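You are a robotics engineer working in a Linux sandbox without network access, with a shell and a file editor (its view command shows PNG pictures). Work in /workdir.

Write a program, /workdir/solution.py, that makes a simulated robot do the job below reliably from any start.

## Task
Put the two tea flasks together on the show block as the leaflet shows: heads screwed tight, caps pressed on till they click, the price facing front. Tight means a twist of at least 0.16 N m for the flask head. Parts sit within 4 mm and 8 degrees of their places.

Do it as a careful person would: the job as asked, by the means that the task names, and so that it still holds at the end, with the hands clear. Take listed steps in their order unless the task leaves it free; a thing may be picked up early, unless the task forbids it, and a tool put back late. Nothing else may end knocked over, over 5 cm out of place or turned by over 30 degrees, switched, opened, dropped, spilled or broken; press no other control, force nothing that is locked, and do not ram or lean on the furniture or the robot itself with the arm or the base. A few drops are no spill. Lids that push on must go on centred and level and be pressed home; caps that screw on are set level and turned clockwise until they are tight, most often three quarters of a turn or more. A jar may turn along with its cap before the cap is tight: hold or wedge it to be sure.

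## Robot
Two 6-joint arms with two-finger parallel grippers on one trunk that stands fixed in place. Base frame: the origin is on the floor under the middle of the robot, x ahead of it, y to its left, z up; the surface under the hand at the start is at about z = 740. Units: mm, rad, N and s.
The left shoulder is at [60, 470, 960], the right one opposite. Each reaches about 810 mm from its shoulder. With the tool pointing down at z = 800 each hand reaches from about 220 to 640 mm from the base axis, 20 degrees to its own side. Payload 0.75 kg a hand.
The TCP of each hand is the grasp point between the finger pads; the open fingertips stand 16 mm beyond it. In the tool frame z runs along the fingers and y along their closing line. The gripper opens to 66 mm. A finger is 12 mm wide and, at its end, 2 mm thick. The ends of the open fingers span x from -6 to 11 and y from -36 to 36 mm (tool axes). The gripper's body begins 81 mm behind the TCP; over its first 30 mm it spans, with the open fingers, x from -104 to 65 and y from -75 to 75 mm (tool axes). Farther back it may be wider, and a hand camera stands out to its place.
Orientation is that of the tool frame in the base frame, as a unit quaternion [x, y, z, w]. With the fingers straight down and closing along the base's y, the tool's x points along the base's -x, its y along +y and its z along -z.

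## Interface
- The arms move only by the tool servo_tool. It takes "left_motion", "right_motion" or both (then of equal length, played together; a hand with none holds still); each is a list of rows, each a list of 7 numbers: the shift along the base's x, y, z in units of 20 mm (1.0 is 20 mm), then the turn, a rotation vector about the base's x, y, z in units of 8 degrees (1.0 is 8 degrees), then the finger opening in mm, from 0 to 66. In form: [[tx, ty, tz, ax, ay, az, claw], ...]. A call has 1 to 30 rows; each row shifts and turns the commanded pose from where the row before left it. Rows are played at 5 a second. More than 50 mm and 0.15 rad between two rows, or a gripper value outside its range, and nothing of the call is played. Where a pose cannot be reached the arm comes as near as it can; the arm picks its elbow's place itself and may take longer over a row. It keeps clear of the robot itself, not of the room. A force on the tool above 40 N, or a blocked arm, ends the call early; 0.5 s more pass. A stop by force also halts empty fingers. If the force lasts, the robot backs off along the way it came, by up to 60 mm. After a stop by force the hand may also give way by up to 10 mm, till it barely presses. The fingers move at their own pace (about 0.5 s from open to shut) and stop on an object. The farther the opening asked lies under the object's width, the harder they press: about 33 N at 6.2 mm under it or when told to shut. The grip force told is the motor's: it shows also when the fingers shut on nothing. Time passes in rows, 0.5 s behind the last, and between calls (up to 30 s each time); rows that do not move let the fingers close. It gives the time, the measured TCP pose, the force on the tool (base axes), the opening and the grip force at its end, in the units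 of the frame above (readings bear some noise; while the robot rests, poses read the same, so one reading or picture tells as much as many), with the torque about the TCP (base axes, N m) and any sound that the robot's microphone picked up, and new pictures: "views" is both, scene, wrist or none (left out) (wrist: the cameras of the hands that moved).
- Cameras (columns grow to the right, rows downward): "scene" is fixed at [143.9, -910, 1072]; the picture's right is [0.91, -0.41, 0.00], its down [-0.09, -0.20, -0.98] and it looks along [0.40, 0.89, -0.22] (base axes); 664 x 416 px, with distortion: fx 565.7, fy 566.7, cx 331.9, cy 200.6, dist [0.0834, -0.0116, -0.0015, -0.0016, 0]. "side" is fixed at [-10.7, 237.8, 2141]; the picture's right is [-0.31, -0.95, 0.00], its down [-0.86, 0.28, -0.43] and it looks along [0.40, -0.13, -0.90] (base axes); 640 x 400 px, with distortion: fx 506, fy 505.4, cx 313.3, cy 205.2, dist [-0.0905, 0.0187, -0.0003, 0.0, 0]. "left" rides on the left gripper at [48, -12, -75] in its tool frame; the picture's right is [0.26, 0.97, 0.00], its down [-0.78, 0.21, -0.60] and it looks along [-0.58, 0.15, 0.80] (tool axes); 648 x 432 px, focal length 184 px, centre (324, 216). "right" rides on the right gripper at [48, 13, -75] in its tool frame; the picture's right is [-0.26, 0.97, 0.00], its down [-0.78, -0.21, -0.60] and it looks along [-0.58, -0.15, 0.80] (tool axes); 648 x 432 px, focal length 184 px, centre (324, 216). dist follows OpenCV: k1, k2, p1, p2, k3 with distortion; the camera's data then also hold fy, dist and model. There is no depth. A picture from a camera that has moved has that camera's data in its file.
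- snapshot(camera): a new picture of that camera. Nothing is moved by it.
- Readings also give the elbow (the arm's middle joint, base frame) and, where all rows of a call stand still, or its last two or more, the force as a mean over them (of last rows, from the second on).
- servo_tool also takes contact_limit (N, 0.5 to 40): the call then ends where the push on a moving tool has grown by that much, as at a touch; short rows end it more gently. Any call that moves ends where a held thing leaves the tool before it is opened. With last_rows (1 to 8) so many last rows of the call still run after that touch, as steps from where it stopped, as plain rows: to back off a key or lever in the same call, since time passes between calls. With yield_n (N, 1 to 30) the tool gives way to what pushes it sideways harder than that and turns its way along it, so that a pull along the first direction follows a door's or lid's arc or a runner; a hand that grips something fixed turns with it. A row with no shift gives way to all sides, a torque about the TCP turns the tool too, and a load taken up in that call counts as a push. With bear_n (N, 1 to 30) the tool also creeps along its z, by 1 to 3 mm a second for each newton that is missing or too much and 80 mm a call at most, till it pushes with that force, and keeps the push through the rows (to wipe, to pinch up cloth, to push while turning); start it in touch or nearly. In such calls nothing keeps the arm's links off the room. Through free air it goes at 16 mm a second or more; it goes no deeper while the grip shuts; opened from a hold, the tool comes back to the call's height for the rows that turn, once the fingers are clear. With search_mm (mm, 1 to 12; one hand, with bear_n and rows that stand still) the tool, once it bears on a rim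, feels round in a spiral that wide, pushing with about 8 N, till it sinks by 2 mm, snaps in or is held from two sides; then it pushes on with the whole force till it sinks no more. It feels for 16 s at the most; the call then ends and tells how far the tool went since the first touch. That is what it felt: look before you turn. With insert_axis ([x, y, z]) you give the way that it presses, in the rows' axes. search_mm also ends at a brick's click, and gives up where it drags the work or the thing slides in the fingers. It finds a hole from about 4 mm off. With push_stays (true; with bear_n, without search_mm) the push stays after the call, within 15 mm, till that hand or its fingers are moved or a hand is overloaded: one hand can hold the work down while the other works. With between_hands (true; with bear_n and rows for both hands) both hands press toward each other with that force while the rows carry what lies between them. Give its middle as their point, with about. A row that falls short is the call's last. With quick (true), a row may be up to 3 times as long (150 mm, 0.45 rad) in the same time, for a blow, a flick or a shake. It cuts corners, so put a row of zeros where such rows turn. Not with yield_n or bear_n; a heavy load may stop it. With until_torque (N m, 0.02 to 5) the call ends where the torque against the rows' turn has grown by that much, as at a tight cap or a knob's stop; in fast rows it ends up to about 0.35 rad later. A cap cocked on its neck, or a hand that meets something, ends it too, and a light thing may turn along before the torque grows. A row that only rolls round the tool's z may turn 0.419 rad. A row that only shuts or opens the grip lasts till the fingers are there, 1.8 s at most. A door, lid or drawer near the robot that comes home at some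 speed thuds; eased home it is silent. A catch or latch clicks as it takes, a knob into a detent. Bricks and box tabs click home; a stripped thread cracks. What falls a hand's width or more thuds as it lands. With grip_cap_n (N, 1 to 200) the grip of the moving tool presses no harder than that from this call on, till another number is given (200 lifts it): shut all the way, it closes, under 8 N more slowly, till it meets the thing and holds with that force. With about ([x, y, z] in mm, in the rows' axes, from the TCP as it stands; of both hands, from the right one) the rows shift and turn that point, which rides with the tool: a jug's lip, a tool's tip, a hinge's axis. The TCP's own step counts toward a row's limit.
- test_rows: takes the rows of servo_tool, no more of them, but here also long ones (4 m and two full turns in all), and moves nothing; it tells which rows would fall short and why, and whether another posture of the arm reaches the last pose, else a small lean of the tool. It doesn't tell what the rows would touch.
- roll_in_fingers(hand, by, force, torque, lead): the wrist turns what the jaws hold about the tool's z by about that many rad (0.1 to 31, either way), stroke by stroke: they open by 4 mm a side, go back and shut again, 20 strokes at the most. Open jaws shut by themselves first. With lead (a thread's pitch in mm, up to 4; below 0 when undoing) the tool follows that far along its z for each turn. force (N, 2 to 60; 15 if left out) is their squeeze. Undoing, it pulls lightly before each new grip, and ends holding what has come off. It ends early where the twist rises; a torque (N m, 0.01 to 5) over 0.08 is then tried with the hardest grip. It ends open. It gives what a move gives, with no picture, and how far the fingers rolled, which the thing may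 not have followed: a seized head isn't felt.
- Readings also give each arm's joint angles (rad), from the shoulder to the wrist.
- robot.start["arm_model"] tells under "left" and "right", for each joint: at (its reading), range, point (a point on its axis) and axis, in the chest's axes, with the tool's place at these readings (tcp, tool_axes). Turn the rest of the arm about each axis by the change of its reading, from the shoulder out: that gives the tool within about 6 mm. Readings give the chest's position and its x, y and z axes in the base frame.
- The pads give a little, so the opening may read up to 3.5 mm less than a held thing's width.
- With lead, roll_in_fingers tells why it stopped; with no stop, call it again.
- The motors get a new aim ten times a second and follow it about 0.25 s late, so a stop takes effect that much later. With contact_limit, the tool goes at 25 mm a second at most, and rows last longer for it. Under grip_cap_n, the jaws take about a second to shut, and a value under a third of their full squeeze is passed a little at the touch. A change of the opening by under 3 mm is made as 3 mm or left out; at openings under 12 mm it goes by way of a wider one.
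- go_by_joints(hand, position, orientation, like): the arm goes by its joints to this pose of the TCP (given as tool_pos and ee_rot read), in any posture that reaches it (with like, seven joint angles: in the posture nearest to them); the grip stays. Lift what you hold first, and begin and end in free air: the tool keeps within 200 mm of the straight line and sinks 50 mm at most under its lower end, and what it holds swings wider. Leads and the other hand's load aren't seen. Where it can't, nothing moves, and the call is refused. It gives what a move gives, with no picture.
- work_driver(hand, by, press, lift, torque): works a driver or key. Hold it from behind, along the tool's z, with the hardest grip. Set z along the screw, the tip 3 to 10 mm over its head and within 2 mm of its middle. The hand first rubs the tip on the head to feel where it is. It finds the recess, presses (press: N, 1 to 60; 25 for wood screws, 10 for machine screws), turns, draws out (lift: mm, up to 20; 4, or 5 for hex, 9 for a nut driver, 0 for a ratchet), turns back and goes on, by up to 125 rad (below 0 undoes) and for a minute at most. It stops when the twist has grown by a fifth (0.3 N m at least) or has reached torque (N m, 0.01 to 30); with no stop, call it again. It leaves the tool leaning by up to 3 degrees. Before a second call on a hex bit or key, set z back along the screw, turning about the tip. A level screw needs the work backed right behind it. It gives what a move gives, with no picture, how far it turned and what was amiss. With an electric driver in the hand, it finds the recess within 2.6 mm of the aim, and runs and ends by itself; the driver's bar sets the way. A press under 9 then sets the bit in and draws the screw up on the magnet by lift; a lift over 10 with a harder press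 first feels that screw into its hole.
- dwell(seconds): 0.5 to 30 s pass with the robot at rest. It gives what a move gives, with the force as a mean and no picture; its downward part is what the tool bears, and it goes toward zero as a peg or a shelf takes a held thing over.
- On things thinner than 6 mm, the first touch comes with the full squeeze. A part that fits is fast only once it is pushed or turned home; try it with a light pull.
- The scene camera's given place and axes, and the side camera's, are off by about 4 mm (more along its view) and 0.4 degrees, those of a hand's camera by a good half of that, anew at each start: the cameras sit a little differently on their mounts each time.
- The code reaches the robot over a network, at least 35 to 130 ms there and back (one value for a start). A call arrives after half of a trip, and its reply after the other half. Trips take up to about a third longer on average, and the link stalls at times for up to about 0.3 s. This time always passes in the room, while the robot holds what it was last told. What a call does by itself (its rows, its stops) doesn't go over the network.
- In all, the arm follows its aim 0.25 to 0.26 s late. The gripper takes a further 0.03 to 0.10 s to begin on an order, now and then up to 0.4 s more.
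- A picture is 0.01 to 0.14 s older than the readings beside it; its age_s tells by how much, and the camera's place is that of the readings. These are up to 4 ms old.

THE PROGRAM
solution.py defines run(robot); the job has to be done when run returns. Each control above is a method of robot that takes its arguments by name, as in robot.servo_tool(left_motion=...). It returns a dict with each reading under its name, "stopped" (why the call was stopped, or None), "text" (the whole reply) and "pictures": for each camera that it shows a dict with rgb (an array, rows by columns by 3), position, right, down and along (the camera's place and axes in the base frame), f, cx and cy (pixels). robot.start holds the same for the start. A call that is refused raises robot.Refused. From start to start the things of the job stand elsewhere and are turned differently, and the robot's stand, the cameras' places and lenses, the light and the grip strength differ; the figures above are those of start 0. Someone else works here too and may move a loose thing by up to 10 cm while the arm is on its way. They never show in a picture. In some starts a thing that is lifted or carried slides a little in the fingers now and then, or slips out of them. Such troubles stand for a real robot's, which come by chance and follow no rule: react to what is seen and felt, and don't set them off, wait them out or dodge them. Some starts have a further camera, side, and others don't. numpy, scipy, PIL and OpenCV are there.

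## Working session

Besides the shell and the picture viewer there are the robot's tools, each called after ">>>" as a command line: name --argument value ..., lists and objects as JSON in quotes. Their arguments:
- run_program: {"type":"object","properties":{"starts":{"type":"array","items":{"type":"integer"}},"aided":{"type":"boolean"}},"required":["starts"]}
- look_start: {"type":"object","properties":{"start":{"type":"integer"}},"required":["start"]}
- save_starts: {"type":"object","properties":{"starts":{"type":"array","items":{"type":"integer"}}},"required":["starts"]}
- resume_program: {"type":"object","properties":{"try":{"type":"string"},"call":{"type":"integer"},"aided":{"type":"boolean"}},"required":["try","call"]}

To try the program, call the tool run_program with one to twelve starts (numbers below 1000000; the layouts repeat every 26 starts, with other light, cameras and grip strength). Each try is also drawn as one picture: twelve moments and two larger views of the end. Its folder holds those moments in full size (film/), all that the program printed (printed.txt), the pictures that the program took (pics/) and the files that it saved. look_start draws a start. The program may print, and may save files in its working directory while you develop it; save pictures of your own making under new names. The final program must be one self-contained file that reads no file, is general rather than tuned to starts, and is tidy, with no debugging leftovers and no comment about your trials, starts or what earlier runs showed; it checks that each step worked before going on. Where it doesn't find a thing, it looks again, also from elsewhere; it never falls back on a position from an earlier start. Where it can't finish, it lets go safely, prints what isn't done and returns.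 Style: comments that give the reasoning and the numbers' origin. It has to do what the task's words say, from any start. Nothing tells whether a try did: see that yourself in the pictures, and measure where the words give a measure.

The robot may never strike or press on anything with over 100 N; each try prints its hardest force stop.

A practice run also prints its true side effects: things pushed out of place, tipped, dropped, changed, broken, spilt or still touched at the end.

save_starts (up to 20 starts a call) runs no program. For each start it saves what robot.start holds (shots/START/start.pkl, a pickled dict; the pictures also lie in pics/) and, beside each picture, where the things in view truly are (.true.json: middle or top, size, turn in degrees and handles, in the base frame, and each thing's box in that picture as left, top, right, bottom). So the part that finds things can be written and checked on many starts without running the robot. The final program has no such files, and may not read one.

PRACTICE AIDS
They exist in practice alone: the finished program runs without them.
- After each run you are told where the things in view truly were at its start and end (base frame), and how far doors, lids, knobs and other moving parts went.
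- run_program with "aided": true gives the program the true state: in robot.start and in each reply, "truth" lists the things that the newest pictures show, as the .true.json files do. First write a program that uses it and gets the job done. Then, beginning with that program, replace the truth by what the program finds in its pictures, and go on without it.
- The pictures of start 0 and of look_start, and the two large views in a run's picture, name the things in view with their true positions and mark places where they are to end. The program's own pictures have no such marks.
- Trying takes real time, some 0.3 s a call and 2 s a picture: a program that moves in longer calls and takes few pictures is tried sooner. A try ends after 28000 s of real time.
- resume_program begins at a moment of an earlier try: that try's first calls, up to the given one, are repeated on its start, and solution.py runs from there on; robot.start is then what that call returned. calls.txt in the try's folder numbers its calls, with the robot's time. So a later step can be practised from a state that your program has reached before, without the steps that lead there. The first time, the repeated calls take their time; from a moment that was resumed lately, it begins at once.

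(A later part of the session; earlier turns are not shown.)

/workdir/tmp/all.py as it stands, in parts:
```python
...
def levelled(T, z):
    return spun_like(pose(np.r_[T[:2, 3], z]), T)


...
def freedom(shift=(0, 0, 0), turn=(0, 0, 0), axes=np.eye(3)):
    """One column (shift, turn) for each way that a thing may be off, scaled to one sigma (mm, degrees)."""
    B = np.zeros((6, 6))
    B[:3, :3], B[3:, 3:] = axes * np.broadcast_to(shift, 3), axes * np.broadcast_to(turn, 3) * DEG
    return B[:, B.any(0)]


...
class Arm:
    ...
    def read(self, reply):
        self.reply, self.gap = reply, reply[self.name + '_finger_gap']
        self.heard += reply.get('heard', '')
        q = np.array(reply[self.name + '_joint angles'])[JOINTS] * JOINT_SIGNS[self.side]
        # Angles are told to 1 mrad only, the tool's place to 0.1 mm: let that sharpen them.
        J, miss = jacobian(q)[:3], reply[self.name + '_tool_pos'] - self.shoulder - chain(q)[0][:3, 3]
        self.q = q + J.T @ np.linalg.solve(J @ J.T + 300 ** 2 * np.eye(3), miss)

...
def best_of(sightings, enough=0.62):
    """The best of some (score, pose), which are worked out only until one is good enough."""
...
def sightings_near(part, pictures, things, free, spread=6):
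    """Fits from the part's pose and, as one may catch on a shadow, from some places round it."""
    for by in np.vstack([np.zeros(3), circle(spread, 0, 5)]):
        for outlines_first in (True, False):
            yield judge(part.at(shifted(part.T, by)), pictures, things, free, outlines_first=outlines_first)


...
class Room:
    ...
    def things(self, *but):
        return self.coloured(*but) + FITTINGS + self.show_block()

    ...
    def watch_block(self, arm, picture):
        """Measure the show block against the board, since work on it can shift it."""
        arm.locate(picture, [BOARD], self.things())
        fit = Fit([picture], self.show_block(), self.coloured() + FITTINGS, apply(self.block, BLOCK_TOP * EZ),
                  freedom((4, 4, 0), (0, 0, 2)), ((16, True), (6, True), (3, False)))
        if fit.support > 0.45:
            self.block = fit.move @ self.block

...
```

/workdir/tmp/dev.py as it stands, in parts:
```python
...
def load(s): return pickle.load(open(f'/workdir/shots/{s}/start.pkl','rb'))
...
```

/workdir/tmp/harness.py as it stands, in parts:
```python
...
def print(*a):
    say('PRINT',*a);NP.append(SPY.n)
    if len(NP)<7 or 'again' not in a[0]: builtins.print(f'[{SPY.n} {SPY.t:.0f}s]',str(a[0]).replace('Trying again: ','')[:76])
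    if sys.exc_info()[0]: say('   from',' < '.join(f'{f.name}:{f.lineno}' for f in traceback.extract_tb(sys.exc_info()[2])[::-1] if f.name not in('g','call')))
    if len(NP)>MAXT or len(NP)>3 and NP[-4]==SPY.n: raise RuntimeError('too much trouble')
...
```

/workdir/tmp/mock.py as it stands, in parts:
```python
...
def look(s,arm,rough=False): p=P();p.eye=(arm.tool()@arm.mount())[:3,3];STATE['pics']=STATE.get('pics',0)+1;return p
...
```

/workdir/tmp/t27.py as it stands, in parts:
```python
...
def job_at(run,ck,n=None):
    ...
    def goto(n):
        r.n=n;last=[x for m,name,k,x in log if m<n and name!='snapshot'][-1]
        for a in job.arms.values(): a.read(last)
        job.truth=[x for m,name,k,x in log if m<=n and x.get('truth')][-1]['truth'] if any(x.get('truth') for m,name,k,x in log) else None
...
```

```bash
cd /workdir; grep -h "depth" runs/028_start*/dev.txt | sed -E 's/bo\(.*he\(/he(/' | cut -c1-100 | awk '{print $4,$5,$7,$9}' | tr '\n' ';'; echo; grep -B14 -A3 "has not taken" runs/028_start57/dev.txt | cut -c1-220;  grep -B8 -A3 "has not taken" runs/028_start58/dev.txt | cut -c1-220
```

```text
5.486928646265028 0.76/3 4.5 z884;5.11382516285164 0.75/3 4.5 z884;5.232235583708871 0.76/3 4.5 z884;4.585140637986683 0.78/3 4.5 z884;6.743284221542012 0.67/3 4.5 z884;6.046874883910277 0.70/3 4.5 z884;4.472290177089462 0.70/3 4.5 z884;4.544793345466019 0.70/3 4.5 z884;3.9893024015733545 0.68/3 4.5 z884;4.204432728585402 0.69/3 4.5 z884;4.304481137953644 0.60/3 4.5 z884;4.271707324106501 0.64/3 4.5 z884;4.832492854942302 0.76/3 4.5 z884;4.328339733540361 0.75/3 4.5 z884;4.277271026872427 0.74/3 4.5 z884;5.487935826402577 0.75/3 4.5 z884;3.147237980954287 0.66/3 4.5 z884;3.1070348796348526 0.55/3 4.5 z884;4.92948534434413 0.75/3 4.5 z884;5.698005411749477 0.74/3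 4.5 z884;4.351216787139151 0.69/3 4.5 z884;3.50958807450354 0.70/3 4.5 z884;2.132115957237829 0.72/3 4.5 z884;3.4714993588235075 0.75/3 4.5 z884;1.610446037575457 0.68/3 4.5 z884;1.3643321651171618 0.63/3 4.5 z884;1.076418780757308 0.64/3 4.5 z884;0.6648580249238876 0.62/3 4.5 z884;5.043942311883484 0.75/3 4.5 z884;4.406750996414644 0.76/3 4.5 z884;4.4288582883003755 0.68/3 4.5 z884;4.533039783126924 0.70/3 4.5 z884;2.4950275404498825 0.76/3 4.5 z884;2.1795736889484942 0.76/3 4.5 z884;1.8362377760072377 0.77/3 4.5 z884;1.5086244020060349 0.76/3 4.5 z884;0.7188837795220024 0.72/3 4.5 z884;5.534430703001249 0.76/3 4.5 z884;5.710026716749326 0.73/3 4.5 z884;5.589993979736846 0.75/3 4.5 z884;6.714749299677919 0.72/3 4.5 z884;5.761861468714869 0.73/3 4.5 z884;6.060456277665253 0.68/3 4.5 z884;4.930530322586833 0.72/3 4.5 z884;4.223888574229818 0.78/3 4.5 z884;4.5940725071299084 0.72/3 4.5 z884;4.712742858602837 0.75/3 4.5 z884;5.10970607000263 0.77/3 4.5 z884;5.702454692853962 0.58/3 4.5 z884;4.2334697710149385 0.69/3 4.5 z884;
[488 899s]  rest left head True 0.72/1 e-t [ 1.3 -4.   1.6] tilt 0/0 z884
[494 911s]  stroke 54 press 14 -> 54 sunk 2.7 F 20 bo(3,-1 z760 y-157 t0) fl(3,-0 z764 y77 t0) st(3,1 z852 y149 t0) ri(3,-11 z876 y-91 t0) he(3,-0 z884 y-44 t0)
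[495 911s]  rest left head True 0.60/1 e-t [ 0.3 -5.1  1.1] tilt 0/0 z884
[501 923s]  stroke 54 press 14 -> 54 sunk 3.2 F 19 bo(3,-1 z760 y-178 t0) fl(4,-1 z764 y23 t0) st(3,-1 z852 y96 t0) ri(-6,-8 z876 y-144 t0) he(4,-1 z884 y-98 t0)
[502 923s]  rest left head True 0.63/1 e-t [-0.5 -3.   0.7] tilt 0/0 z884
[508 935s]  stroke 54 press 14 -> 53 sunk 3.6 F 22 bo(3,-1 z760 y155 t0) fl(4,-1 z764 y-30 t0) st(4,-0 z852 y44 t0) ri(-7,3 z876 y163 t0) he(4,-1 z884 y-151 t0)
[509 935s]  rest left head True 0.67/1 e-t [-0.3 -3.3  0.3] tilt 0/0 z884
[515 948s]  stroke 54 press 14 -> 54 sunk 4.0 F 21 bo(3,-2 z760 y123 t0) fl(4,-1 z764 y-84 t0) st(3,-2 z852 y-11 t0) ri(-0,9 z876 y108 t0) he(4,-1 z884 y155 t0)
[516 948s]  rest left head True 0.67/1 e-t [-0.5 -3.2 -0.2] tilt 0/0 z884
[519 958s]  block 0.85 [ 1.3 -1.9  0. ] -0.8393767032032529 [(array([  1.5,  -2. , 760. ]), -91.0)]
[519 958s]  inspect left [-127.6  108.6  164.1] 0.79
[519 958s]  rest left flask True 0.74/0 e-t [-5.6  2.4  0. ] tilt 0/0 z764
[519 958s]  loop True 0.40/3 e-t [-4.   2.6  0. ] tilt 0/0 yaw 103/108 z876
[519 958s]  depth 1.076418780757308 0.64/3 sunk 4.5 bo(3,-2 z760 y123 t0) fl(4,-1 z764 y-84 t0) st(3,-2 z852 y-11 t0) ri(-0,9 z876 y108 t0) he(4,-1 z884 y155 t0)
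[519 958s] PRINT Trying again: the thread of the left head has not taken.
[519 958s]    from screw:271 < advance:336 < work:380
[523 966s] == left head  [] pics 135
[523 966s]  plan left left head to [ 13.9  61.4 886.9] cost 0.4 tilt 45 world tilt 45 az -40 [-7.   8.7  9.  -0.3  5.9 -0.9]
--
[793 1397s]  rest left head True 0.60/1 e-t [ 2.3 -3.   1.8] tilt 0/0 z884
[799 1410s]  stroke 60 press 14 -> 60 sunk 2.5 F 20 bo(3,-3 z760 y-101 t0) fl(4,-3 z764 y-37 t0) st(3,-3 z852 y39 t0) ri(-6,2 z876 y154 t0) he(4,-3 z884 y-158 t0)
[800 1410s]  rest left head True 0.68/1 e-t [ 1.4 -1.2  1.3] tilt 0/0 z884
[806 1422s]  stroke 60 press 14 -> 60 sunk 3.0 F 19 bo(3,-3 z760 y-138 t0) fl(4,-4 z764 y-97 t0) st(3,-4 z852 y-20 t0) ri(3,7 z876 y97 t0) he(4,-4 z884 y143 t0)
[807 1422s]  rest left head True 0.73/1 e-t [ 1.4 -0.9  0.8] tilt 0/0 z884
[813 1435s]  stroke 60 press 14 -> 60 sunk 3.5 F 20 bo(4,-3 z760 y-177 t0) fl(4,-3 z764 y-156 t0) st(3,-3 z852 y-79 t0) ri(13,4 z876 y37 t0) he(4,-3 z884 y83 t0)
[814 1435s]  rest left head True 0.63/1 e-t [ 1.1 -2.   0.3] tilt 0/0 z884
[820 1448s]  stroke 60 press 14 -> 60 sunk 4.0 F 21 bo(3,-2 z760 y149 t0) fl(3,-2 z764 y146 t0) st(2,-3 z852 y-136 t0) ri(13,-6 z876 y-20 t0) he(3,-2 z884 y26 t0)
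[821 1448s]  rest left head True 0.49/1 e-t [ 2.1 -3.6 -0.2] tilt 0/0 z884
[824 1458s]  block 0.84 [ 1.6 -2.2  0. ] -1.0415006190510503 [(array([  1.5,  -2. , 760. ]), -91.0)]
[824 1458s]  inspect left [-126.4  108.3  168.6] 0.80
[824 1458s]  rest left flask True 0.74/0 e-t [-4.6  3.4  0. ] tilt 0/0 z764
[824 1458s]  loop False 0.00/0 e-t [-15.6  -3.    0. ] tilt 0/0 yaw -96/-20 z876
[824 1458s]  depth 0.6648580249238876 0.62/3 sunk 4.5 bo(3,-2 z760 y149 t0) fl(3,-2 z764 y146 t0) st(2,-3 z852 y-136 t0) ri(13,-6 z876 y-20 t0) he(3,-2 z884 y26 t0)
[824 1458s] PRINT Trying again: the thread of the left head has not taken.
[824 1458s]    from screw:271 < advance:336 < work:380
[828 1466s] == left head  [] pics 227
[828 1466s]  plan left left head to [ 13.9  61.4 887.3] cost 1.8 tilt 55 world tilt 55 az -31 [-7.5  8.1 10.9  5.3  3.4 -7.5]
[682 1157s]  rest right head True 0.70/1 e-t [-1.  -1.3  0.3] tilt 0/0 z884
[688 1168s]  stroke 60 press 14 -> 60 sunk 4.0 F 24 bo(4,2 z760 y156 t0) fl(5,2 z764 y150 t0) st(4,1 z852 y-87 t0) ri(-6,3 z876 y171 t0) he(5,2 z884 y-38 t0)
[689 1168s]  rest right head True 0.79/1 e-t [-3.6 -0.6 -0.2] tilt 0/0 z884
[692 1178s]  block 0.83 [2.  1.9 0. ] -0.008932510656083952 [(array([  2.5,   1. , 760. ]), -90.0)]
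[692 1178s]  inspect right [-127.2 -111.8  167. ] 0.83
[692 1178s]  rest right flask True 0.78/0 e-t [-6.6 -2.7  0. ] tilt 0/0 z764
[692 1178s]  loop True 0.48/4 e-t [-5.8 -1.2  0. ] tilt 0/0 yaw 166/171 z876
[692 1178s]  depth 0.7188837795220024 0.72/3 sunk 4.5 bo(4,2 z760 y156 t0) fl(5,2 z764 y150 t0) st(4,1 z852 y-87 t0) ri(-6,3 z876 y171 t0) he(5,2 z884 y-38 t0)
[692 1178s] PRINT Trying again: the thread of the right head has not taken.
[692 1178s]    from screw:271 < advance:336 < work:380
[696 1186s] == right head  [] pics 173
[696 1186s]  plan right right head to [ 13.9 -60.7 887.3] cost 0.4 tilt 45 world tilt 45 az 40 [7.  8.4 9.4 0.3 5.5 1.2]
```

```bash
cd /workdir; cat > tmp/t36.py <<'EOF'
exec(open('/workdir/tmp/t27.py').read().split("if __name__")[0])
import re
for s in sys.argv[1:]:
    run=f'028_start{s}';d=f'/workdir/runs/{run}';L=open(d+'/dev.txt').read().split('\n');log=pickle.load(open(d+'/log.pkl','rb'))
    heads=[(int(m[1]),m[2]) for l in L if (m:=re.match(r'\[(\d+) .*== (\w+) head placed',l))]
    cks=sorted(int(f.split('/')[-1][:-4]) for f in glob.glob(d+'/ck/*.pkl'))
    insp={int(m[1]) for l in L if (m:=re.match(r'\[(\d+) .*inspect',l))}
    for ck,name in heads[:2]:
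        job=job_at(run,ck);side=1 if name=='left' else -1;arm=job.arms[side];head=job.parts[HEAD,side];top=head.T[2,3]+head.sunk
        end=min([c for c in cks if c>ck]+[10**6]);o=[]
        for n,what,k,x in log:
            if ck<n<=end and what=='snapshot' and k['camera']==name:
                job.goto(n);p=job.look(arm)
                if n in insp: job.watch_block(arm,p)
                sc,T=best_of(sightings_near(head,[p],job.things(head),freedom((2,2,2),(.3,.3,0)),3),.6)
                if n not in insp: head.T=levelled(T,T[2,3])
                tz=[t['foot_top_z'][0] for t in job.truth if t['name']=='flask head' and abs(t['centre'][1]-job.KIT[1]-60*side)<20]
                o.append(('I' if n in insp else '')+f'{top-T[2,3]:.1f}'+(f'/{888-tz[0]:.0f}' if tz else ''))
        print(s,name,*o)
EOF
(python3 tmp/t36.py 52 54 55 56 > tmp/o1.txt &  python3 tmp/t36.py 57 58 59 62 > tmp/o2.txt; wait); cat tmp/o1.txt tmp/o2.txt
```

```text
52 left 0.4/0 1.3/1 1.6/1 2.1/1 2.5/2 3.0/2 3.4/3 3.8/3 4.3/4 4.8/4 I5.2/4 4.3/4 4.8/4 4.8/4 I4.9/4 4.4/4 4.9/4 4.8/4 I5.0/4 4.4/4 5.0/4 5.2/4 I5.1/4 4.3/4 4.6/4 I4.9/4
52 right -0.5/0 0.9/1 1.4/1 1.6/2 1.9/2 2.2/3 2.6/3 3.2/4 3.5/4 4.2/4 I3.4/4 4.0/4 5.2/4 5.2/4 I3.7/4 3.8/4 4.6/4 5.2/4 4.4/4 4.5/4 4.8/4 I3.5/4 3.4/4 5.4/4 I4.5/4 3.9/4 4.9/4 I4.1/4
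54 left 0.7/0 1.8/1 2.4/1 2.4/2 3.3/2 3.9/2 4.4/3 4.6/3 5.0/4 6.1/4 I6.0/4 4.9/4 5.2/4 5.2/4 I6.2/4 5.0/4 5.1/4 4.8/4 I5.8/4 5.4/4 5.0/4 5.2/4 I6.4/4 4.7/4 5.8/4 I7.0/4
54 right -0.0/0 1.1/1 1.9/1 2.0/1 2.3/2 2.5/2 3.1/3 3.2/3 3.4/4 3.8/4 I2.3/4 3.6/4 4.9/4 4.9/4 I3.2/4 3.9/4 5.1/4 5.0/4 5.1/4 5.1/4 5.4/4 I3.5/4
55 left 1.4/0 1.4/1 1.7/1 2.4/2 3.1/2 3.5/2 4.0/3 4.4/3 5.0/4 5.1/4 I5.3/4 5.2/4 5.4/4 5.5/4 I5.4/4 5.6/4 4.9/4 4.9/4 I5.7/4 5.0/4 3.3/4 3.3/4 I5.5/4 4.5/4 3.8/4 I6.3/4
55 right -0.1/0 0.6/1 1.1/1 1.5/1 1.8/2 2.4/2 2.8/3 3.2/3 3.9/4 4.2/4 I3.3/4 4.3/4 4.7/4 4.7/4 I4.1/4 4.1/4 4.6/4 4.5/4 4.5/4 4.6/4 4.5/4 I3.5/4
56 left 0.7/0 1.8/1 2.2/1 2.8/2 3.2/2 3.7/2 4.2/3 4.8/3 5.1/4 5.6/4 I4.9/4 4.8/4 6.2/4 5.3/4 I4.6/4 4.4/4 5.1/4 4.9/4 5.1/4 4.8/4 4.7/4 5.0/4 I4.4/4
56 right -0.2/0 0.9/1 1.1/1 1.7/2 1.9/2 2.5/2 2.9/3 3.4/3 3.9/4 4.4/4 I3.5/4 3.9/4 4.8/4 5.0/4 I4.1/4 4.3/4 4.4/4 4.4/4 4.4/4 4.4/4 4.3/4 I3.7/4 4.2/4 4.7/4 I3.8/4 4.2/4 5.0/4 I4.2/4
57 left -0.2/0 1.1/1 1.9/1 2.4/2 2.9/2 3.3/3 3.9/3 4.6/3 4.7/4 5.3/4 I4.2/4 2.8/4 4.9/4 3.1/4 3.0/4 2.2/4 1.9/4 I4.6/4 2.7/4 1.5/4 2.0/4 I4.8/4 3.4/4 1.4/4 1.4/4 1.2/4 1.6/4 2.1/4 3.9/4 I5.3/4 3.7/4 5.1/4 5.2/4 4.4/4 3.4/4 4.1/4 5.4/4 5.7/4 I5.0/4
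57 left -0.2/4 0.4/4 4.1/4 4.2/4 5.1/4 4.9/4 5.2/4 4.9/4 5.2/4 4.2/4 I5.5/4
58 left 0.4/0 0.7/1 1.3/1 1.8/2 2.4/2 2.9/2 3.4/3 3.9/3 4.5/4 4.8/4 I5.3/4 4.7/4 4.6/4 4.5/4 I5.2/4 4.7/4 4.6/4 4.7/4 I5.2/4 5.1/4 5.0/4 4.4/4 I4.9/4 5.0/4 4.9/4 4.9/4 I5.5/4
58 right 0.4/0 1.5/1 1.9/1 2.5/2 3.2/2 3.5/2 3.9/3 4.7/3 4.9/4 5.4/4 I3.5/4 4.5/4 4.9/4 4.7/4 4.8/4 5.0/4 I3.3/4 4.7/4 5.0/4 5.0/4 5.0/4 5.0/4 4.9/4 I3.2/4 4.8/4 4.9/4 4.9/4 5.0/4 5.2/4 5.4/4 5.1/4 I3.3/4 4.9/4 5.2/4 5.0/4 5.0/4 5.1/4 5.2/4 5.0/4 I3.2/4
59 left 1.4/0 1.2/1 1.7/1 2.1/2 2.7/2 2.9/2 3.6/3 4.5/3 4.5/4 3.9/4 I4.8/4 4.9/4 5.7/4 6.0/4 I4.7/4 4.6/4 5.6/4 5.1/4 I4.3/4 4.7/4 4.9/4 4.3/4 I4.7/4 4.6/4 4.7/4 4.2/4 I4.6/4 4.8/4 4.9/4 I4.8/4
59 right -0.3/0 0.5/1 1.0/1 1.4/2 1.9/2 2.2/2 2.8/3 3.1/3 3.8/4 4.4/4 I3.5/4 4.0/4 4.8/4 4.8/4 I4.3/4 3.7/4 4.2/4 4.2/4 4.4/4 4.4/4 4.3/4 I4.1/4 4.1/4 4.8/4 I4.1/4
62 left 0.2/0 1.8/1 2.3/1 3.0/1 3.4/2 4.1/2 4.5/3 4.9/3 5.6/4 6.0/4 I3.8/4
62 left 4.8/4 5.8/4 5.8/4 I3.6/4 4.9/4 3.7/4 5.5/4 I4.0/4 5.3/4 6.0/4 6.1/4 I4.0/4 5.2/4 3.7/4 I4.5/4 5.1/4 5.7/4 I4.0/4
```

```bash
cd /workdir; sed -n '/left head placed/,/has not taken/p' runs/028_start57/dev.txt | sed -E 's/bo\(.*fl\(/fl(/; s/st\([^)]*\) //' | cut -c1-150 | head -75
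```

```text
[279 503s] == left head placed [] pics 96
[279 503s]  stance (array([ 80., -41.,  60.]), array([ -8.9,   9.2,  11.7, -12.9,  -7.6,   9.2]))
[279 503s]  stance (array([ 80., -41.,  26.]), array([-7.9,  8.3, 13.6, -7. , -5.4,  4.6]))
[281 509s]   look 0.00 [0. 0. 0.]
[281 509s]  rest left head True 0.63/1 e-t [-2.1  1.4  0.3] tilt 0/0 z888
[283 512s]   settle 2 [0.6 0.2 0. ] [0.4 0.9 0.1]
[285 516s]   settle 1 [-0.3  1.1 -2.9] [ 0.4  0.5 -0.2]
[290 526s]  stroke 60 press 14 -> 60 sunk 0.0 F 20 fl(1,-3 z764 y-100 t0) ri(-0,8 z876 y91 t0) he(1,-3 z887 y-110 t0)
[291 526s]  rest left head True 0.71/1 e-t [-1.2  2.  -0.2] tilt 0/0 z887
[294 531s]   settle 2 [ 0.3  0.9 -0.8] [ 0.2  0.  -0.1]
[299 541s]  stroke 60 press 14 -> 60 sunk 0.5 F 20 fl(1,-3 z764 y-102 t0) ri(1,8 z876 y89 t0) he(1,-3 z887 y-170 t0)
[300 541s]  rest left head True 0.70/1 e-t [-1.   1.8  0.3] tilt 0/0 z887
[306 554s]  stroke 60 press 14 -> 60 sunk 1.0 F 19 fl(-0,-2 z764 y-103 t0) ri(1,9 z876 y88 t0) he(-0,-2 z886 y130 t0)
[307 554s]  rest left head True 0.75/1 e-t [-0.7  2.2 -0.2] tilt 0/0 z886
[310 560s]   settle 2 [-0.4  0.5 -1.1] [ 0.1  0.3 -0.5]
[315 569s]  stroke 60 press 14 -> 60 sunk 1.5 F 20 fl(1,-3 z764 y-105 t0) ri(3,8 z876 y86 t0) he(1,-3 z886 y71 t0)
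[316 569s]  rest left head True 0.76/1 e-t [-0.5  2.   0.3] tilt 0/0 z886
[322 582s]  stroke 60 press 14 -> 60 sunk 2.0 F 18 fl(1,-2 z764 y-107 t0) ri(2,8 z876 y85 t0) he(1,-2 z885 y11 t0)
[323 582s]  rest left head True 0.78/1 e-t [-1.2  1.2 -0.2] tilt 0/0 z885
[329 594s]  stroke 60 press 14 -> 60 sunk 2.5 F 20 fl(1,-2 z764 y-108 t0) ri(3,8 z876 y83 t0) he(1,-2 z885 y-49 t0)
[330 594s]  rest left head True 0.76/1 e-t [-1.4  1.1 -0.7] tilt 0/0 z885
[336 606s]  stroke 60 press 14 -> 60 sunk 3.0 F 19 fl(-0,-2 z764 y-110 t0) ri(3,9 z876 y81 t0) he(-0,-2 z885 y-109 t0)
[337 606s]  rest left head True 0.80/1 e-t [-0.6  1.4 -0.2] tilt 0/0 z885
[343 619s]  stroke 60 press 14 -> 60 sunk 3.5 F 18 fl(-0,-2 z764 y-112 t0) ri(3,8 z876 y79 t0) he(-0,-2 z884 y-170 t0)
[344 619s]  rest left head True 0.78/1 e-t [-0.7  1.7 -0.7] tilt 0/0 z884
[350 632s]  stroke 60 press 14 -> 60 sunk 4.0 F 19 fl(2,-3 z764 y-118 t0) ri(5,7 z876 y73 t0) he(2,-3 z884 y130 t0)
[351 632s]  rest left head True 0.78/1 e-t [-1.4  1.8 -0.2] tilt 0/0 z884
[354 642s]  block 0.84 [ 0.7 -0.5  0. ] -0.37666637820422355 [(array([  1.5,  -1. , 760. ]), -90.0)]
[354 642s]  inspect left [-126.8  108.1  169.7] 0.76
[354 642s]  rest left flask True 0.70/0 e-t [-3.6  4.4  0. ] tilt 0/0 z764
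[354 642s]  loop True 0.44/4 e-t [-2.7  4.2  0. ] tilt 0/0 yaw 68/73 z876
[354 642s]  depth 2.132115957237829 0.72/3 sunk 4.5 fl(2,-3 z764 y-118 t0) ri(5,7 z876 y73 t0) he(2,-3 z884 y130 t0)
[356 648s]   look 0.00 [0. 0. 0.]
[356 648s]  rest left head True 0.54/1 e-t [ 0.8 -0.3  2.2] tilt 0/0 z884
[357 651s]   settle 1 [ 0.3  0.  -0.8] [0.  0.2 0. ]
[363 664s]  stroke 57 press 14 -> 57 sunk 2.1 F 20 fl(2,-0 z764 y-172 t0) ri(13,4 z876 y17 t0) he(2,-0 z884 y73 t0)
[364 664s]  rest left head True 0.66/1 e-t [ 0.4 -1.7  1.7] tilt 0/0 z884
[370 676s]  stroke 57 press 14 -> 57 sunk 2.6 F 20 fl(1,1 z764 y131 t0) ri(10,-7 z876 y-39 t0) he(1,1 z884 y17 t0)
[371 676s]  rest left head True 0.64/1 e-t [ 0.3 -2.2  1.2] tilt 0/0 z884
[377 688s]  stroke 57 press 14 -> 57 sunk 3.1 F 19 fl(2,-0 z764 y75 t0) ri(2,-11 z876 y-95 t0) he(3,-0 z884 y-40 t0)
[378 688s]  rest left head True 0.70/1 e-t [-0.9 -1.6  0.7] tilt 0/0 z884
[384 701s]  stroke 57 press 14 -> 57 sunk 3.6 F 19 fl(2,-0 z764 y18 t0) ri(-8,-5 z876 y-151 t0) he(2,-0 z884 y-96 t0)
[385 701s]  rest left head True 0.61/1 e-t [ 0.6 -1.6  0.3] tilt 0/0 z884
[391 713s]  stroke 57 press 14 -> 57 sunk 4.0 F 20 fl(1,-0 z764 y-39 t0) ri(-8,6 z876 y152 t0) he(1,-0 z884 y-153 t0)
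[392 713s]  rest left head True 0.58/1 e-t [ 1.4 -2.3 -0.2] tilt 0/0 z884
[395 723s]  block 0.84 [ 0.9 -0.9 -0. ] -0.48263152155264627 [(array([  1.5,  -1. , 760. ]), -91.0)]
[395 723s]  inspect left [-125.9  107.3  166.9] 0.78
[395 723s]  rest left flask True 0.73/0 e-t [-2.6  1.4  0. ] tilt 0/0 z764
[395 723s]  loop True 0.45/4 e-t [-2.6  0.8  0. ] tilt 0/0 yaw 149/152 z876
[395 723s]  depth 3.4714993588235075 0.75/3 sunk 4.5 fl(1,-0 z764 y-39 t0) ri(-8,6 z876 y152 t0) he(1,-0 z884 y-153 t0)
[397 728s]   look 0.00 [0. 0. 0.]
[397 728s]  rest left head True 0.65/1 e-t [-1.7 -0.6 -0.2] tilt 0/0 z884
[398 731s]   settle 1 [ 0.1 -0.4 -0.5] [-0.3  0.2 -0.1]
[400 736s]   settle 1 [ 0.1 -0.5 -0.9] [0.3 0.7 0.1]
[405 744s]  stroke 26 press 24 -> 26 sunk 4.5 F 30 fl(2,-0 z764 y-58 t0) ri(-5,8 z876 y133 t0) he(2,-0 z884 y-179 t0)
[406 744s]  rest left head True 0.81/1 e-t [-2.  -0.  -0.2] tilt 0/0 z884
[412 754s]  stroke 26 press 24 -> 26 sunk 4.5 F 31 fl(3,-1 z764 y-83 t0) ri(-0,10 z876 y109 t0) he(3,-1 z884 y157 t0)
[413 754s]  rest left head True 0.77/1 e-t [-1.5  0.3 -0.2] tilt 0/0 z884
[416 762s]  block 0.83 [ 1.  -1.2 -0. ] -0.5167118356957618 [(array([  1.5,  -1. , 760. ]), -91.0)]
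[416 762s]  inspect left [-125.2  108.3  165.2] 0.78
[416 762s]  rest left flask True 0.73/0 e-t [-4.6  2.4  0. ] tilt 0/0 z764
[416 762s]  loop True 0.38/3 e-t [-3.8  1.7  0. ] tilt 0/0 yaw 102/109 z876
[416 762s]  depth 1.610446037575457 0.68/3 sunk 4.5 fl(3,-1 z764 y-83 t0) ri(-0,10 z876 y109 t0) he(3,-1 z884 y157 t0)
[418 768s]   look 0.00 [0. 0. 0.]
[418 768s]  rest left head True 0.58/1 e-t [-0.9 -1.   2.7] tilt 0/0 z884
[420 773s]   settle 1 [-0.9 -0.9  2.5] [-0.8  0.  -0.3]
[425 782s]  stroke 58 press 14 -> 58 sunk 1.6 F 22 fl(3,-0 z764 y-140 t0) ri(11,8 z876 y51 t0) he(3,-0 z884 y99 t0)
[426 782s]  rest left head True 0.63/1 e-t [ 0.2 -2.9  2.2] tilt 0/0 z884
[432 795s]  stroke 58 press 14 -> 58 sunk 2.1 F 20 fl(3,-0 z764 y161 t0) ri(14,-2 z876 y-7 t0) he(3,-0 z884 y41 t0)
[433 795s]  rest left head True 0.68/1 e-t [ 0.4 -2.8  1.7] tilt 0/0 z884
[439 807s]  stroke 58 press 14 -> 58 sunk 2.6 F 18 fl(2,-0 z764 y104 t0) ri(7,-11 z876 y-65 t0) he(2,-0 z884 y-17 t0)
[440 807s]  rest left head True 0.72/1 e-t [ 2.  -3.8  1.2] tilt 0/0 z884
[446 819s]  stroke 58 press 14 -> 58 sunk 3.1 F 20 fl(2,1 z764 y46 t0) ri(-4,-9 z876 y-123 t0) he(2,1 z884 y-75 t0)
[447 819s]  rest left head True 0.73/1 e-t [ 1.5 -4.4  0.8] tilt 0/0 z884
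[453 832s]  stroke 58 press 14 -> 57 sunk 3.5 F 21 fl(3,-0 z764 y-11 t0) ri(-7,-0 z876 y-180 t0) he(3,-0 z884 y-132 t0)
```

```bash
cd /workdir; cat > tmp/blk.py <<'EOF'
import pickle,sys,glob,re,numpy as np
for run in sys.argv[1:]:
    d=glob.glob(f'/workdir/runs/{run}*')[0];log=pickle.load(open(d+'/log.pkl','rb'));L=open(d+'/dev.txt').read().split('\n')
    ph=[(int(m[1]),m[2]) for l in L if (m:=re.match(r'\[(\d+) .*== (.*?) *\[',l))]
    last=None;o=[];cur=None
    for n,w,k,x in log:
        for t in x.get('truth') or []:
            if t['name']=='show block':
                c=(*t['centre'][:2],t['yaw'])
                if c!=last:
                    p=[b for a,b in ph if a<n][-1:] 
                    if p!=cur: o.append(f'<{p[0] if p else ""}>');cur=p
                    o.append(f'{n}:{c[0]:.0f},{c[1]:.0f},{c[2]+90:.0f}')
                last=c
    print(run,*o)
EOF
python3 tmp/blk.py 028_start52 028_start54 028_start62 028_start56;  sed -n '/== right head  \[.right/,/right head placed/p' runs/028_start52/dev.txt | cut -c1-170 | head -50
```

```text
028_start52 <> 1:576,0,0 <right boot> 82:576,1,0 <left head placed> 335:575,1,0 <right head placed> 476:575,0,0 <price sign> 742:575,-1,0 744:576,-2,0 745:577,-2,0 747:578,-3,0 748:580,-6,0
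028_start54 <> 1:576,0,0 <left boot> 41:575,0,0 <right boot> 64:576,0,0 <left head placed> 333:575,0,0 344:576,0,0 <right cap> 675:576,1,0 <right cap placed> 687:576,0,0 <price sign> 732:577,-2,1 734:577,-4,1 735:578,-5,1
028_start62 <> 1:576,-50,0 <left boot> 33:575,-50,0 <right boot> 86:576,-50,0 87:577,-50,1 <left head> 477:578,-48,0 <left cap> 831:578,-49,0
028_start56 <> 1:576,-50,0 <left boot> 22:575,-50,0 42:576,-50,0 <right head placed> 554:575,-50,0 603:576,-50,0
[406 706s] == right head  ['right'] pics 120
[408 713s]  held  0.65/6 gap 50.7 pad [ 1.6 -0.1 14.6] e-t [-1.5 -2.8 -0.1] tilt 1/1 z922
[408 713s]  rest right flask True 0.65/0 e-t [ 0.8 -0.9  0. ] tilt 0/0 z764
[410 715s]  held  0.67/1 gap 50.7 pad [ 1.7 -0.1 14.7] e-t [-1.8 -2.9 -0.3] tilt 0/0 z914
[410 715s]  rest right flask True 0.67/0 e-t [ 0.8 -0.9  0. ] tilt 0/0 z764
[414 722s]   settle 4 [1.3 2.4 4.3] [ 0.7 -0.5  0.3]
[415 722s]  held  0.62/6 gap 50.7 pad [ 1.5  0.  14.8] e-t [-2.2 -2.7 -0.6] tilt 1/1 z903
[415 722s]  rest right flask True 0.65/1 e-t [-0.6 -1.8  0. ] tilt 0/0 z764
[419 732s]   settle 4 [-0.3  1.1  1.7] [0.4 0.2 0.1]
[420 732s]  held  0.62/6 gap 50.7 pad [ 1.6 -0.  14.6] e-t [-1.7 -3.  -0. ] tilt 0/0 z906
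[420 732s]  rest right flask True 0.65/1 e-t [-0.9 -1.9  0. ] tilt 0/0 z764
[424 738s]   settle 4 [-0.7  0.7  2.2] [0.2 0.4 0.1]
[426 740s]  held  0.58/6 gap 50.4 pad [ 1.3  0.1 14.5] e-t [-2.  -3.6 -0.4] tilt 3/4 z898
[429 745s]  held  0.62/6 gap 50.7 pad [ 1.3  0.  14.7] e-t [-1.9 -2.8 -0.2] tilt 3/4 z898
[432 750s]  held  0.62/6 gap 50.7 pad [ 1.4  0.  14.4] e-t [-1.9 -3.3 -0.4] tilt 3/4 z899
[432 750s] PRINT Trying again: the right head does not go in.
[432 750s]    from insert:121 < advance:328 < work:380
[433 752s] == right head  ['right'] pics 127
[435 754s]  held  0.65/6 gap 50.7 pad [ 1.5 -0.1 14.3] e-t [-2.5 -4.1  0.5] tilt 0/1 z922
[435 754s]  rest right flask True 0.65/0 e-t [-0.9 -1.9  0. ] tilt 0/0 z764
[437 756s]  held  0.65/6 gap 50.7 pad [ 1.1 -0.1 14.6] e-t [-2.8 -3.6  0.1] tilt 0/1 z910
[437 756s]  rest right flask True 0.65/0 e-t [-0.9 -1.9  0. ] tilt 0/0 z764
[441 763s]   settle 4 [-0.6  0.7  0.6] [ 0.3  0.3 -0. ]
[442 763s]  held  0.65/6 gap 50.7 pad [ 1.1 -0.1 14.4] e-t [-3.1 -4.4  0.2] tilt 1/1 z905
[442 763s]  rest right flask True 0.52/1 e-t [-1.2 -2.5  0. ] tilt 0/0 z764
[444 765s]  held  0.64/6 gap 50.7 pad [ 1.3 -0.1 14.4] e-t [-2.1 -4.   0.9] tilt 1/1 z895
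[446 767s]  held  0.64/6 gap 50.7 pad [ 1.4 -0.1 14.4] e-t [-2.4 -3.7  0.2] tilt 1/1 z889
[449 772s]  seated right head True 0.72/1 (array([-0.3, -2.7,  0.7]), np.float64(0.4)) bo(1,1 z760 y27 t0) fl(2,1 z764 y49 t0) st(3,2 z852 y-104 t0) ri(3,-9 z876 y-84 t0)
[449 772s] == right head placed [] pics 133
```

View /workdir/runs/028_start52/film.png

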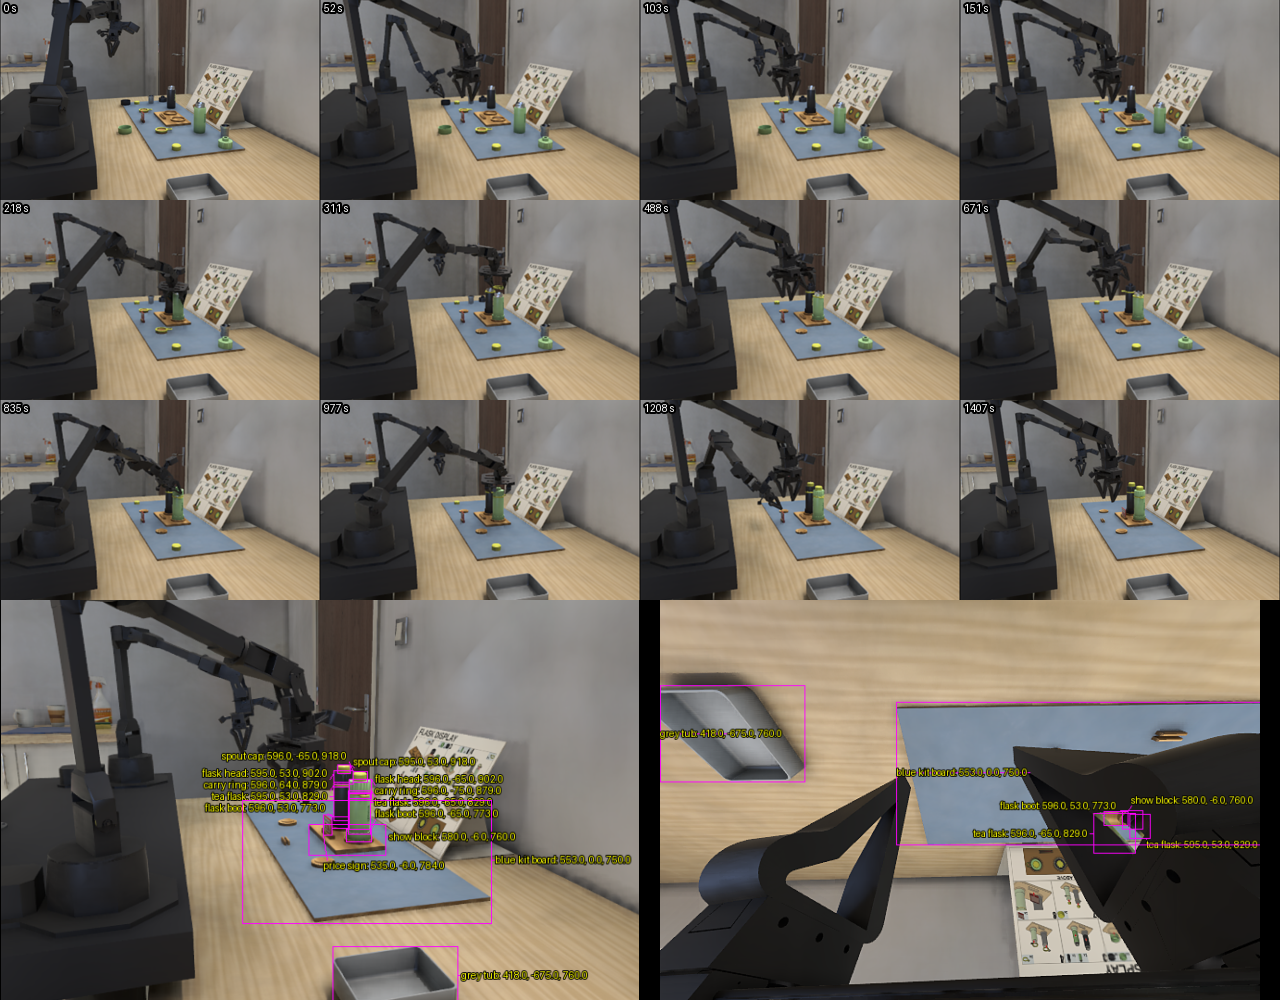

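```bash
cd /workdir; for s in 52 54 55; do sed -n '/== price sign/,/== review/p' runs/028_start$s/dev.txt | cut -c1-150 | head -40; done
```

```text
[705 1193s] == price sign  [] pics 183
[708 1202s]  block 0.80 [-0.9  1.2  0. ] 0.11980179629950508 [(array([ -0.5,   0. , 760. ]), -90.0)]
[708 1202s]  inspect left [-95.3  96.2 129. ] 0.66
[708 1202s]  plan left price sign to [-45.1   1.1 760. ] cost 1.9 tilt 45 world tilt 45 az 0 [-11.4   9.1  12.5  10.5   8.8 -17.3]
[710 1208s]  rest price sign True 0.90/1 e-t [ 2.1  2.2 -1.7] tilt 1/0 yaw -0/-90 z748
[712 1210s]  rest price sign True 0.83/1 e-t [ 1.8  2.2 -1. ] tilt 1/0 yaw 0/-90 z748
[714 1213s]  rest price sign True 0.77/1 e-t [ 2.1  2.1 -0.8] tilt 1/0 yaw 1/-90 z748
[718 1218s]  held  0.75/1 gap 57.5 pad [ 1.3  0.4 36.4] e-t [ 0.7  1.4 -1.3] tilt 1/2 yaw 1/-90 z778
[718 1218s] == price sign  ['left'] pics 188
[720 1221s]  held  0.74/1 gap 57.5 pad [ 1.4  0.4 36.3] e-t [-1.   1.2 -0.4] tilt 1/2 yaw 1/-91 z796
[722 1223s]  held  0.75/1 gap 57.5 pad [ 1.6  0.5 36.3] e-t [-0.8  1.3 -0.5] tilt 1/1 yaw -0/-92 z777
[726 1230s]   settle 4 [ 0.6 -1.   2.8] [-0.6  0.2  0. ]
[727 1230s]  held  0.74/1 gap 57.5 pad [ 1.7  0.4 36.2] e-t [-0.6  1.8 -0.4] tilt 1/2 yaw -0/-92 z775
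[731 1235s]   settle 4 [-0.6 -1.   1.9] [-0.5  0.9  0.2]
[732 1235s]  held  0.75/1 gap 57.5 pad [ 1.6  0.5 36.3] e-t [-0.5  2.1 -0.5] tilt 1/1 yaw 0/-91 z776
[736 1240s]   settle 4 [-0.5 -0.8  2.1] [-0.4  0.5 -0.2]
[738 1242s]  held  0.74/1 gap 57.5 pad [ 1.6  0.5 36.2] e-t [ 0.1  1.9 -0.8] tilt 1/5 yaw 1/-91 z768
[741 1247s]  held  0.72/1 gap 57.5 pad [ 1.4  0.5 36.3] e-t [-0.3  2.2 -1.3] tilt 3/8 yaw 2/-91 z767
[743 1249s]  held  0.70/1 gap 57.5 pad [ 1.3  0.6 36.3] e-t [ 0.5  1.9 -0.8] tilt 3/12 yaw 2/-90 z764
[746 1254s]  held  0.70/1 gap 57.5 pad [ 1.4  0.7 36.2] e-t [-0.7  2.6 -1.8] tilt 3/13 yaw 2/-90 z765
[749 1259s]  held  0.70/1 gap 57.5 pad [ 2.   0.5 35.9] e-t [-3.1  4.9 -2.7] tilt 3/10 yaw 3/-90 z764
[752 1264s]  seated price sign True 0.69/1 (array([-1.4,  0.2,  0. ]), np.float64(1.2)) si(4,-6 z760 y-90 t2)
[752 1264s] == review
[691 1201s] == price sign  [] pics 184
[694 1210s]  block 0.78 [0.4 0.7 0. ] 0.2446719915741856 [(array([  0.5,   0. , 760. ]), -90.0)]
[694 1210s]  inspect left [-94.1  96.  191.7] 0.70
[694 1210s]  plan left price sign to [-43.8   0.5 760. ] cost 1.6 tilt 45 world tilt 45 az -0 [-11.3   9.   12.6  10.    8.6 -17.5]
[696 1215s]  rest price sign True 0.87/1 e-t [ 1.4  1.6 -1.4] tilt 1/0 yaw -0/-90 z748
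[698 1217s]  rest price sign True 0.77/1 e-t [ 1.5  2.1 -0.7] tilt 1/0 yaw 0/-90 z748
[699 1218s]   settle 1 [ 0.5 -0.6  2.3] [-0.2 -1.   0.6]
[701 1220s]  rest price sign True 0.74/1 e-t [ 1.9  2.1 -0.8] tilt 1/0 yaw 1/-90 z748
[705 1226s]  held  0.69/1 gap 57.5 pad [ 1.8  0.4 34.3] e-t [ 0.8  1.3 -1.1] tilt 3/0 yaw 0/-90 z773
[705 1226s] == price sign  ['left'] pics 189
[707 1228s]  held  0.69/1 gap 57.5 pad [ 1.9  0.5 34.3] e-t [-1.1  0.3 -1. ] tilt 1/3 yaw 1/-91 z795
[709 1230s]  held  0.71/1 gap 57.5 pad [ 2.1  0.5 34.2] e-t [-1.7  0.  -0.5] tilt 0/3 yaw 0/-91 z779
[713 1238s]   settle 4 [ 1.8 -1.2  3.7] [-0.8 -0.5  0.5]
[714 1238s]  held  0.69/1 gap 57.5 pad [ 2.   0.5 34.2] e-t [-1.1  0.4 -0.3] tilt 1/3 yaw -0/-92 z774
[718 1243s]   settle 4 [1.6 1.  4. ] [-0.4 -0.6  1. ]
[719 1243s]  held  0.69/1 gap 57.5 pad [ 2.1  0.5 34.2] e-t [-0.8  0.1 -0.8] tilt 1/3 yaw -1/-92 z774
[723 1250s]   settle 4 [ 0.9 -0.3  1.1] [-0.6 -0.   0.6]
[725 1252s]  held  0.72/1 gap 57.5 pad [ 2.2  0.5 34.1] e-t [-1.3 -0.1 -0.1] tilt 2/3 yaw 0/-92 z769
[728 1257s]  held  0.70/1 gap 57.5 pad [ 2.1  0.6 34. ] e-t [-0.3 -0.1 -1. ] tilt 1/6 yaw 1/-91 z769
[731 1262s]  held  0.66/6 gap 57.5 pad [ 1.6  0.8 33.9] e-t [-0.3  0.8 -1. ] tilt 4/13 yaw 1/-90 z767
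[733 1264s]  held  0.67/1 gap 57.5 pad [ 0.9  0.8 33.9] e-t [-0.4  2.  -1.8] tilt 6/17 yaw 0/-90 z766
[736 1269s]  held  0.65/6 gap 57.5 pad [-0.   1.  33.8] e-t [ 0.3  3.5 -1.5] tilt 9/19 yaw 1/-90 z766
[739 1274s]  held  0.62/6 gap 57.5 pad [-0.5  0.7 33.8] e-t [ 0.3  4.9 -2.4] tilt 9/24 yaw 1/-90 z766
[742 1278s]  seated price sign True 0.73/2 (array([-0.5, -0.5, -0.1]), np.float64(2.4)) si(2,-6 z760 y-89 t0)
[742 1278s] == review
[673 1189s] == price sign  [] pics 178
[676 1198s]  block 0.82 [0.1 0.3 0. ] -0.25737368864638827 [(array([ -0.5,   0. , 760. ]), -90.0)]
[676 1198s]  inspect left [-95.1 104.  195.5] 0.81
[677 1202s]  plan right price sign to [-44.1   0.5 760. ] cost 0.5 tilt 25 world tilt 25 az 0 [ 9.8  7.8 13.6 -5.3  8.2 12.9]
[679 1208s]  rest price sign True 0.70/1 e-t [ 0.6  0.4 -1.7] tilt 1/0 yaw 0/-90 z748
[681 1210s]  rest price sign True 0.70/1 e-t [ 0.8  0.7 -1.9] tilt 1/0 yaw -0/-90 z748
[683 1212s]  rest price sign True 0.84/1 e-t [ 1.3  0.9 -2.2] tilt 1/0 yaw -0/-90 z748
[687 1217s]  held  0.71/1 gap 57.6 pad [ 0.3 -0.6 35.2] e-t [ 0.3  1.2 -1.5] tilt 2/0 yaw 0/-90 z774
[687 1217s] == price sign  ['right'] pics 183
[689 1219s]  held  0.74/1 gap 57.6 pad [ 0.8 -0.7 34.9] e-t [ 0.1  0.8 -0.7] tilt 1/2 yaw -0/-90 z797
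[691 1221s]  held  0.77/1 gap 57.6 pad [ 0.7 -0.7 34.9] e-t [-0.3  1.   0. ] tilt 0/2 yaw 0/-89 z777
[693 1224s]  held  0.75/1 gap 57.6 pad [ 0.8 -0.7 34.8] e-t [-0.6  1.3 -0.2] tilt 1/3 yaw -0/-90 z765
[695 1225s]  held  0.77/1 gap 57.6 pad [ 0.8 -0.7 34.8] e-t [-0.5  0.6 -0.3] tilt 1/3 yaw -0/-90 z760
[698 1229s]  seated price sign True 0.71/1 (array([-0.6, -0. ,  0.4]), np.float64(0.9)) si(1,0 z760 y-90 t3)
[698 1229s] == review
```

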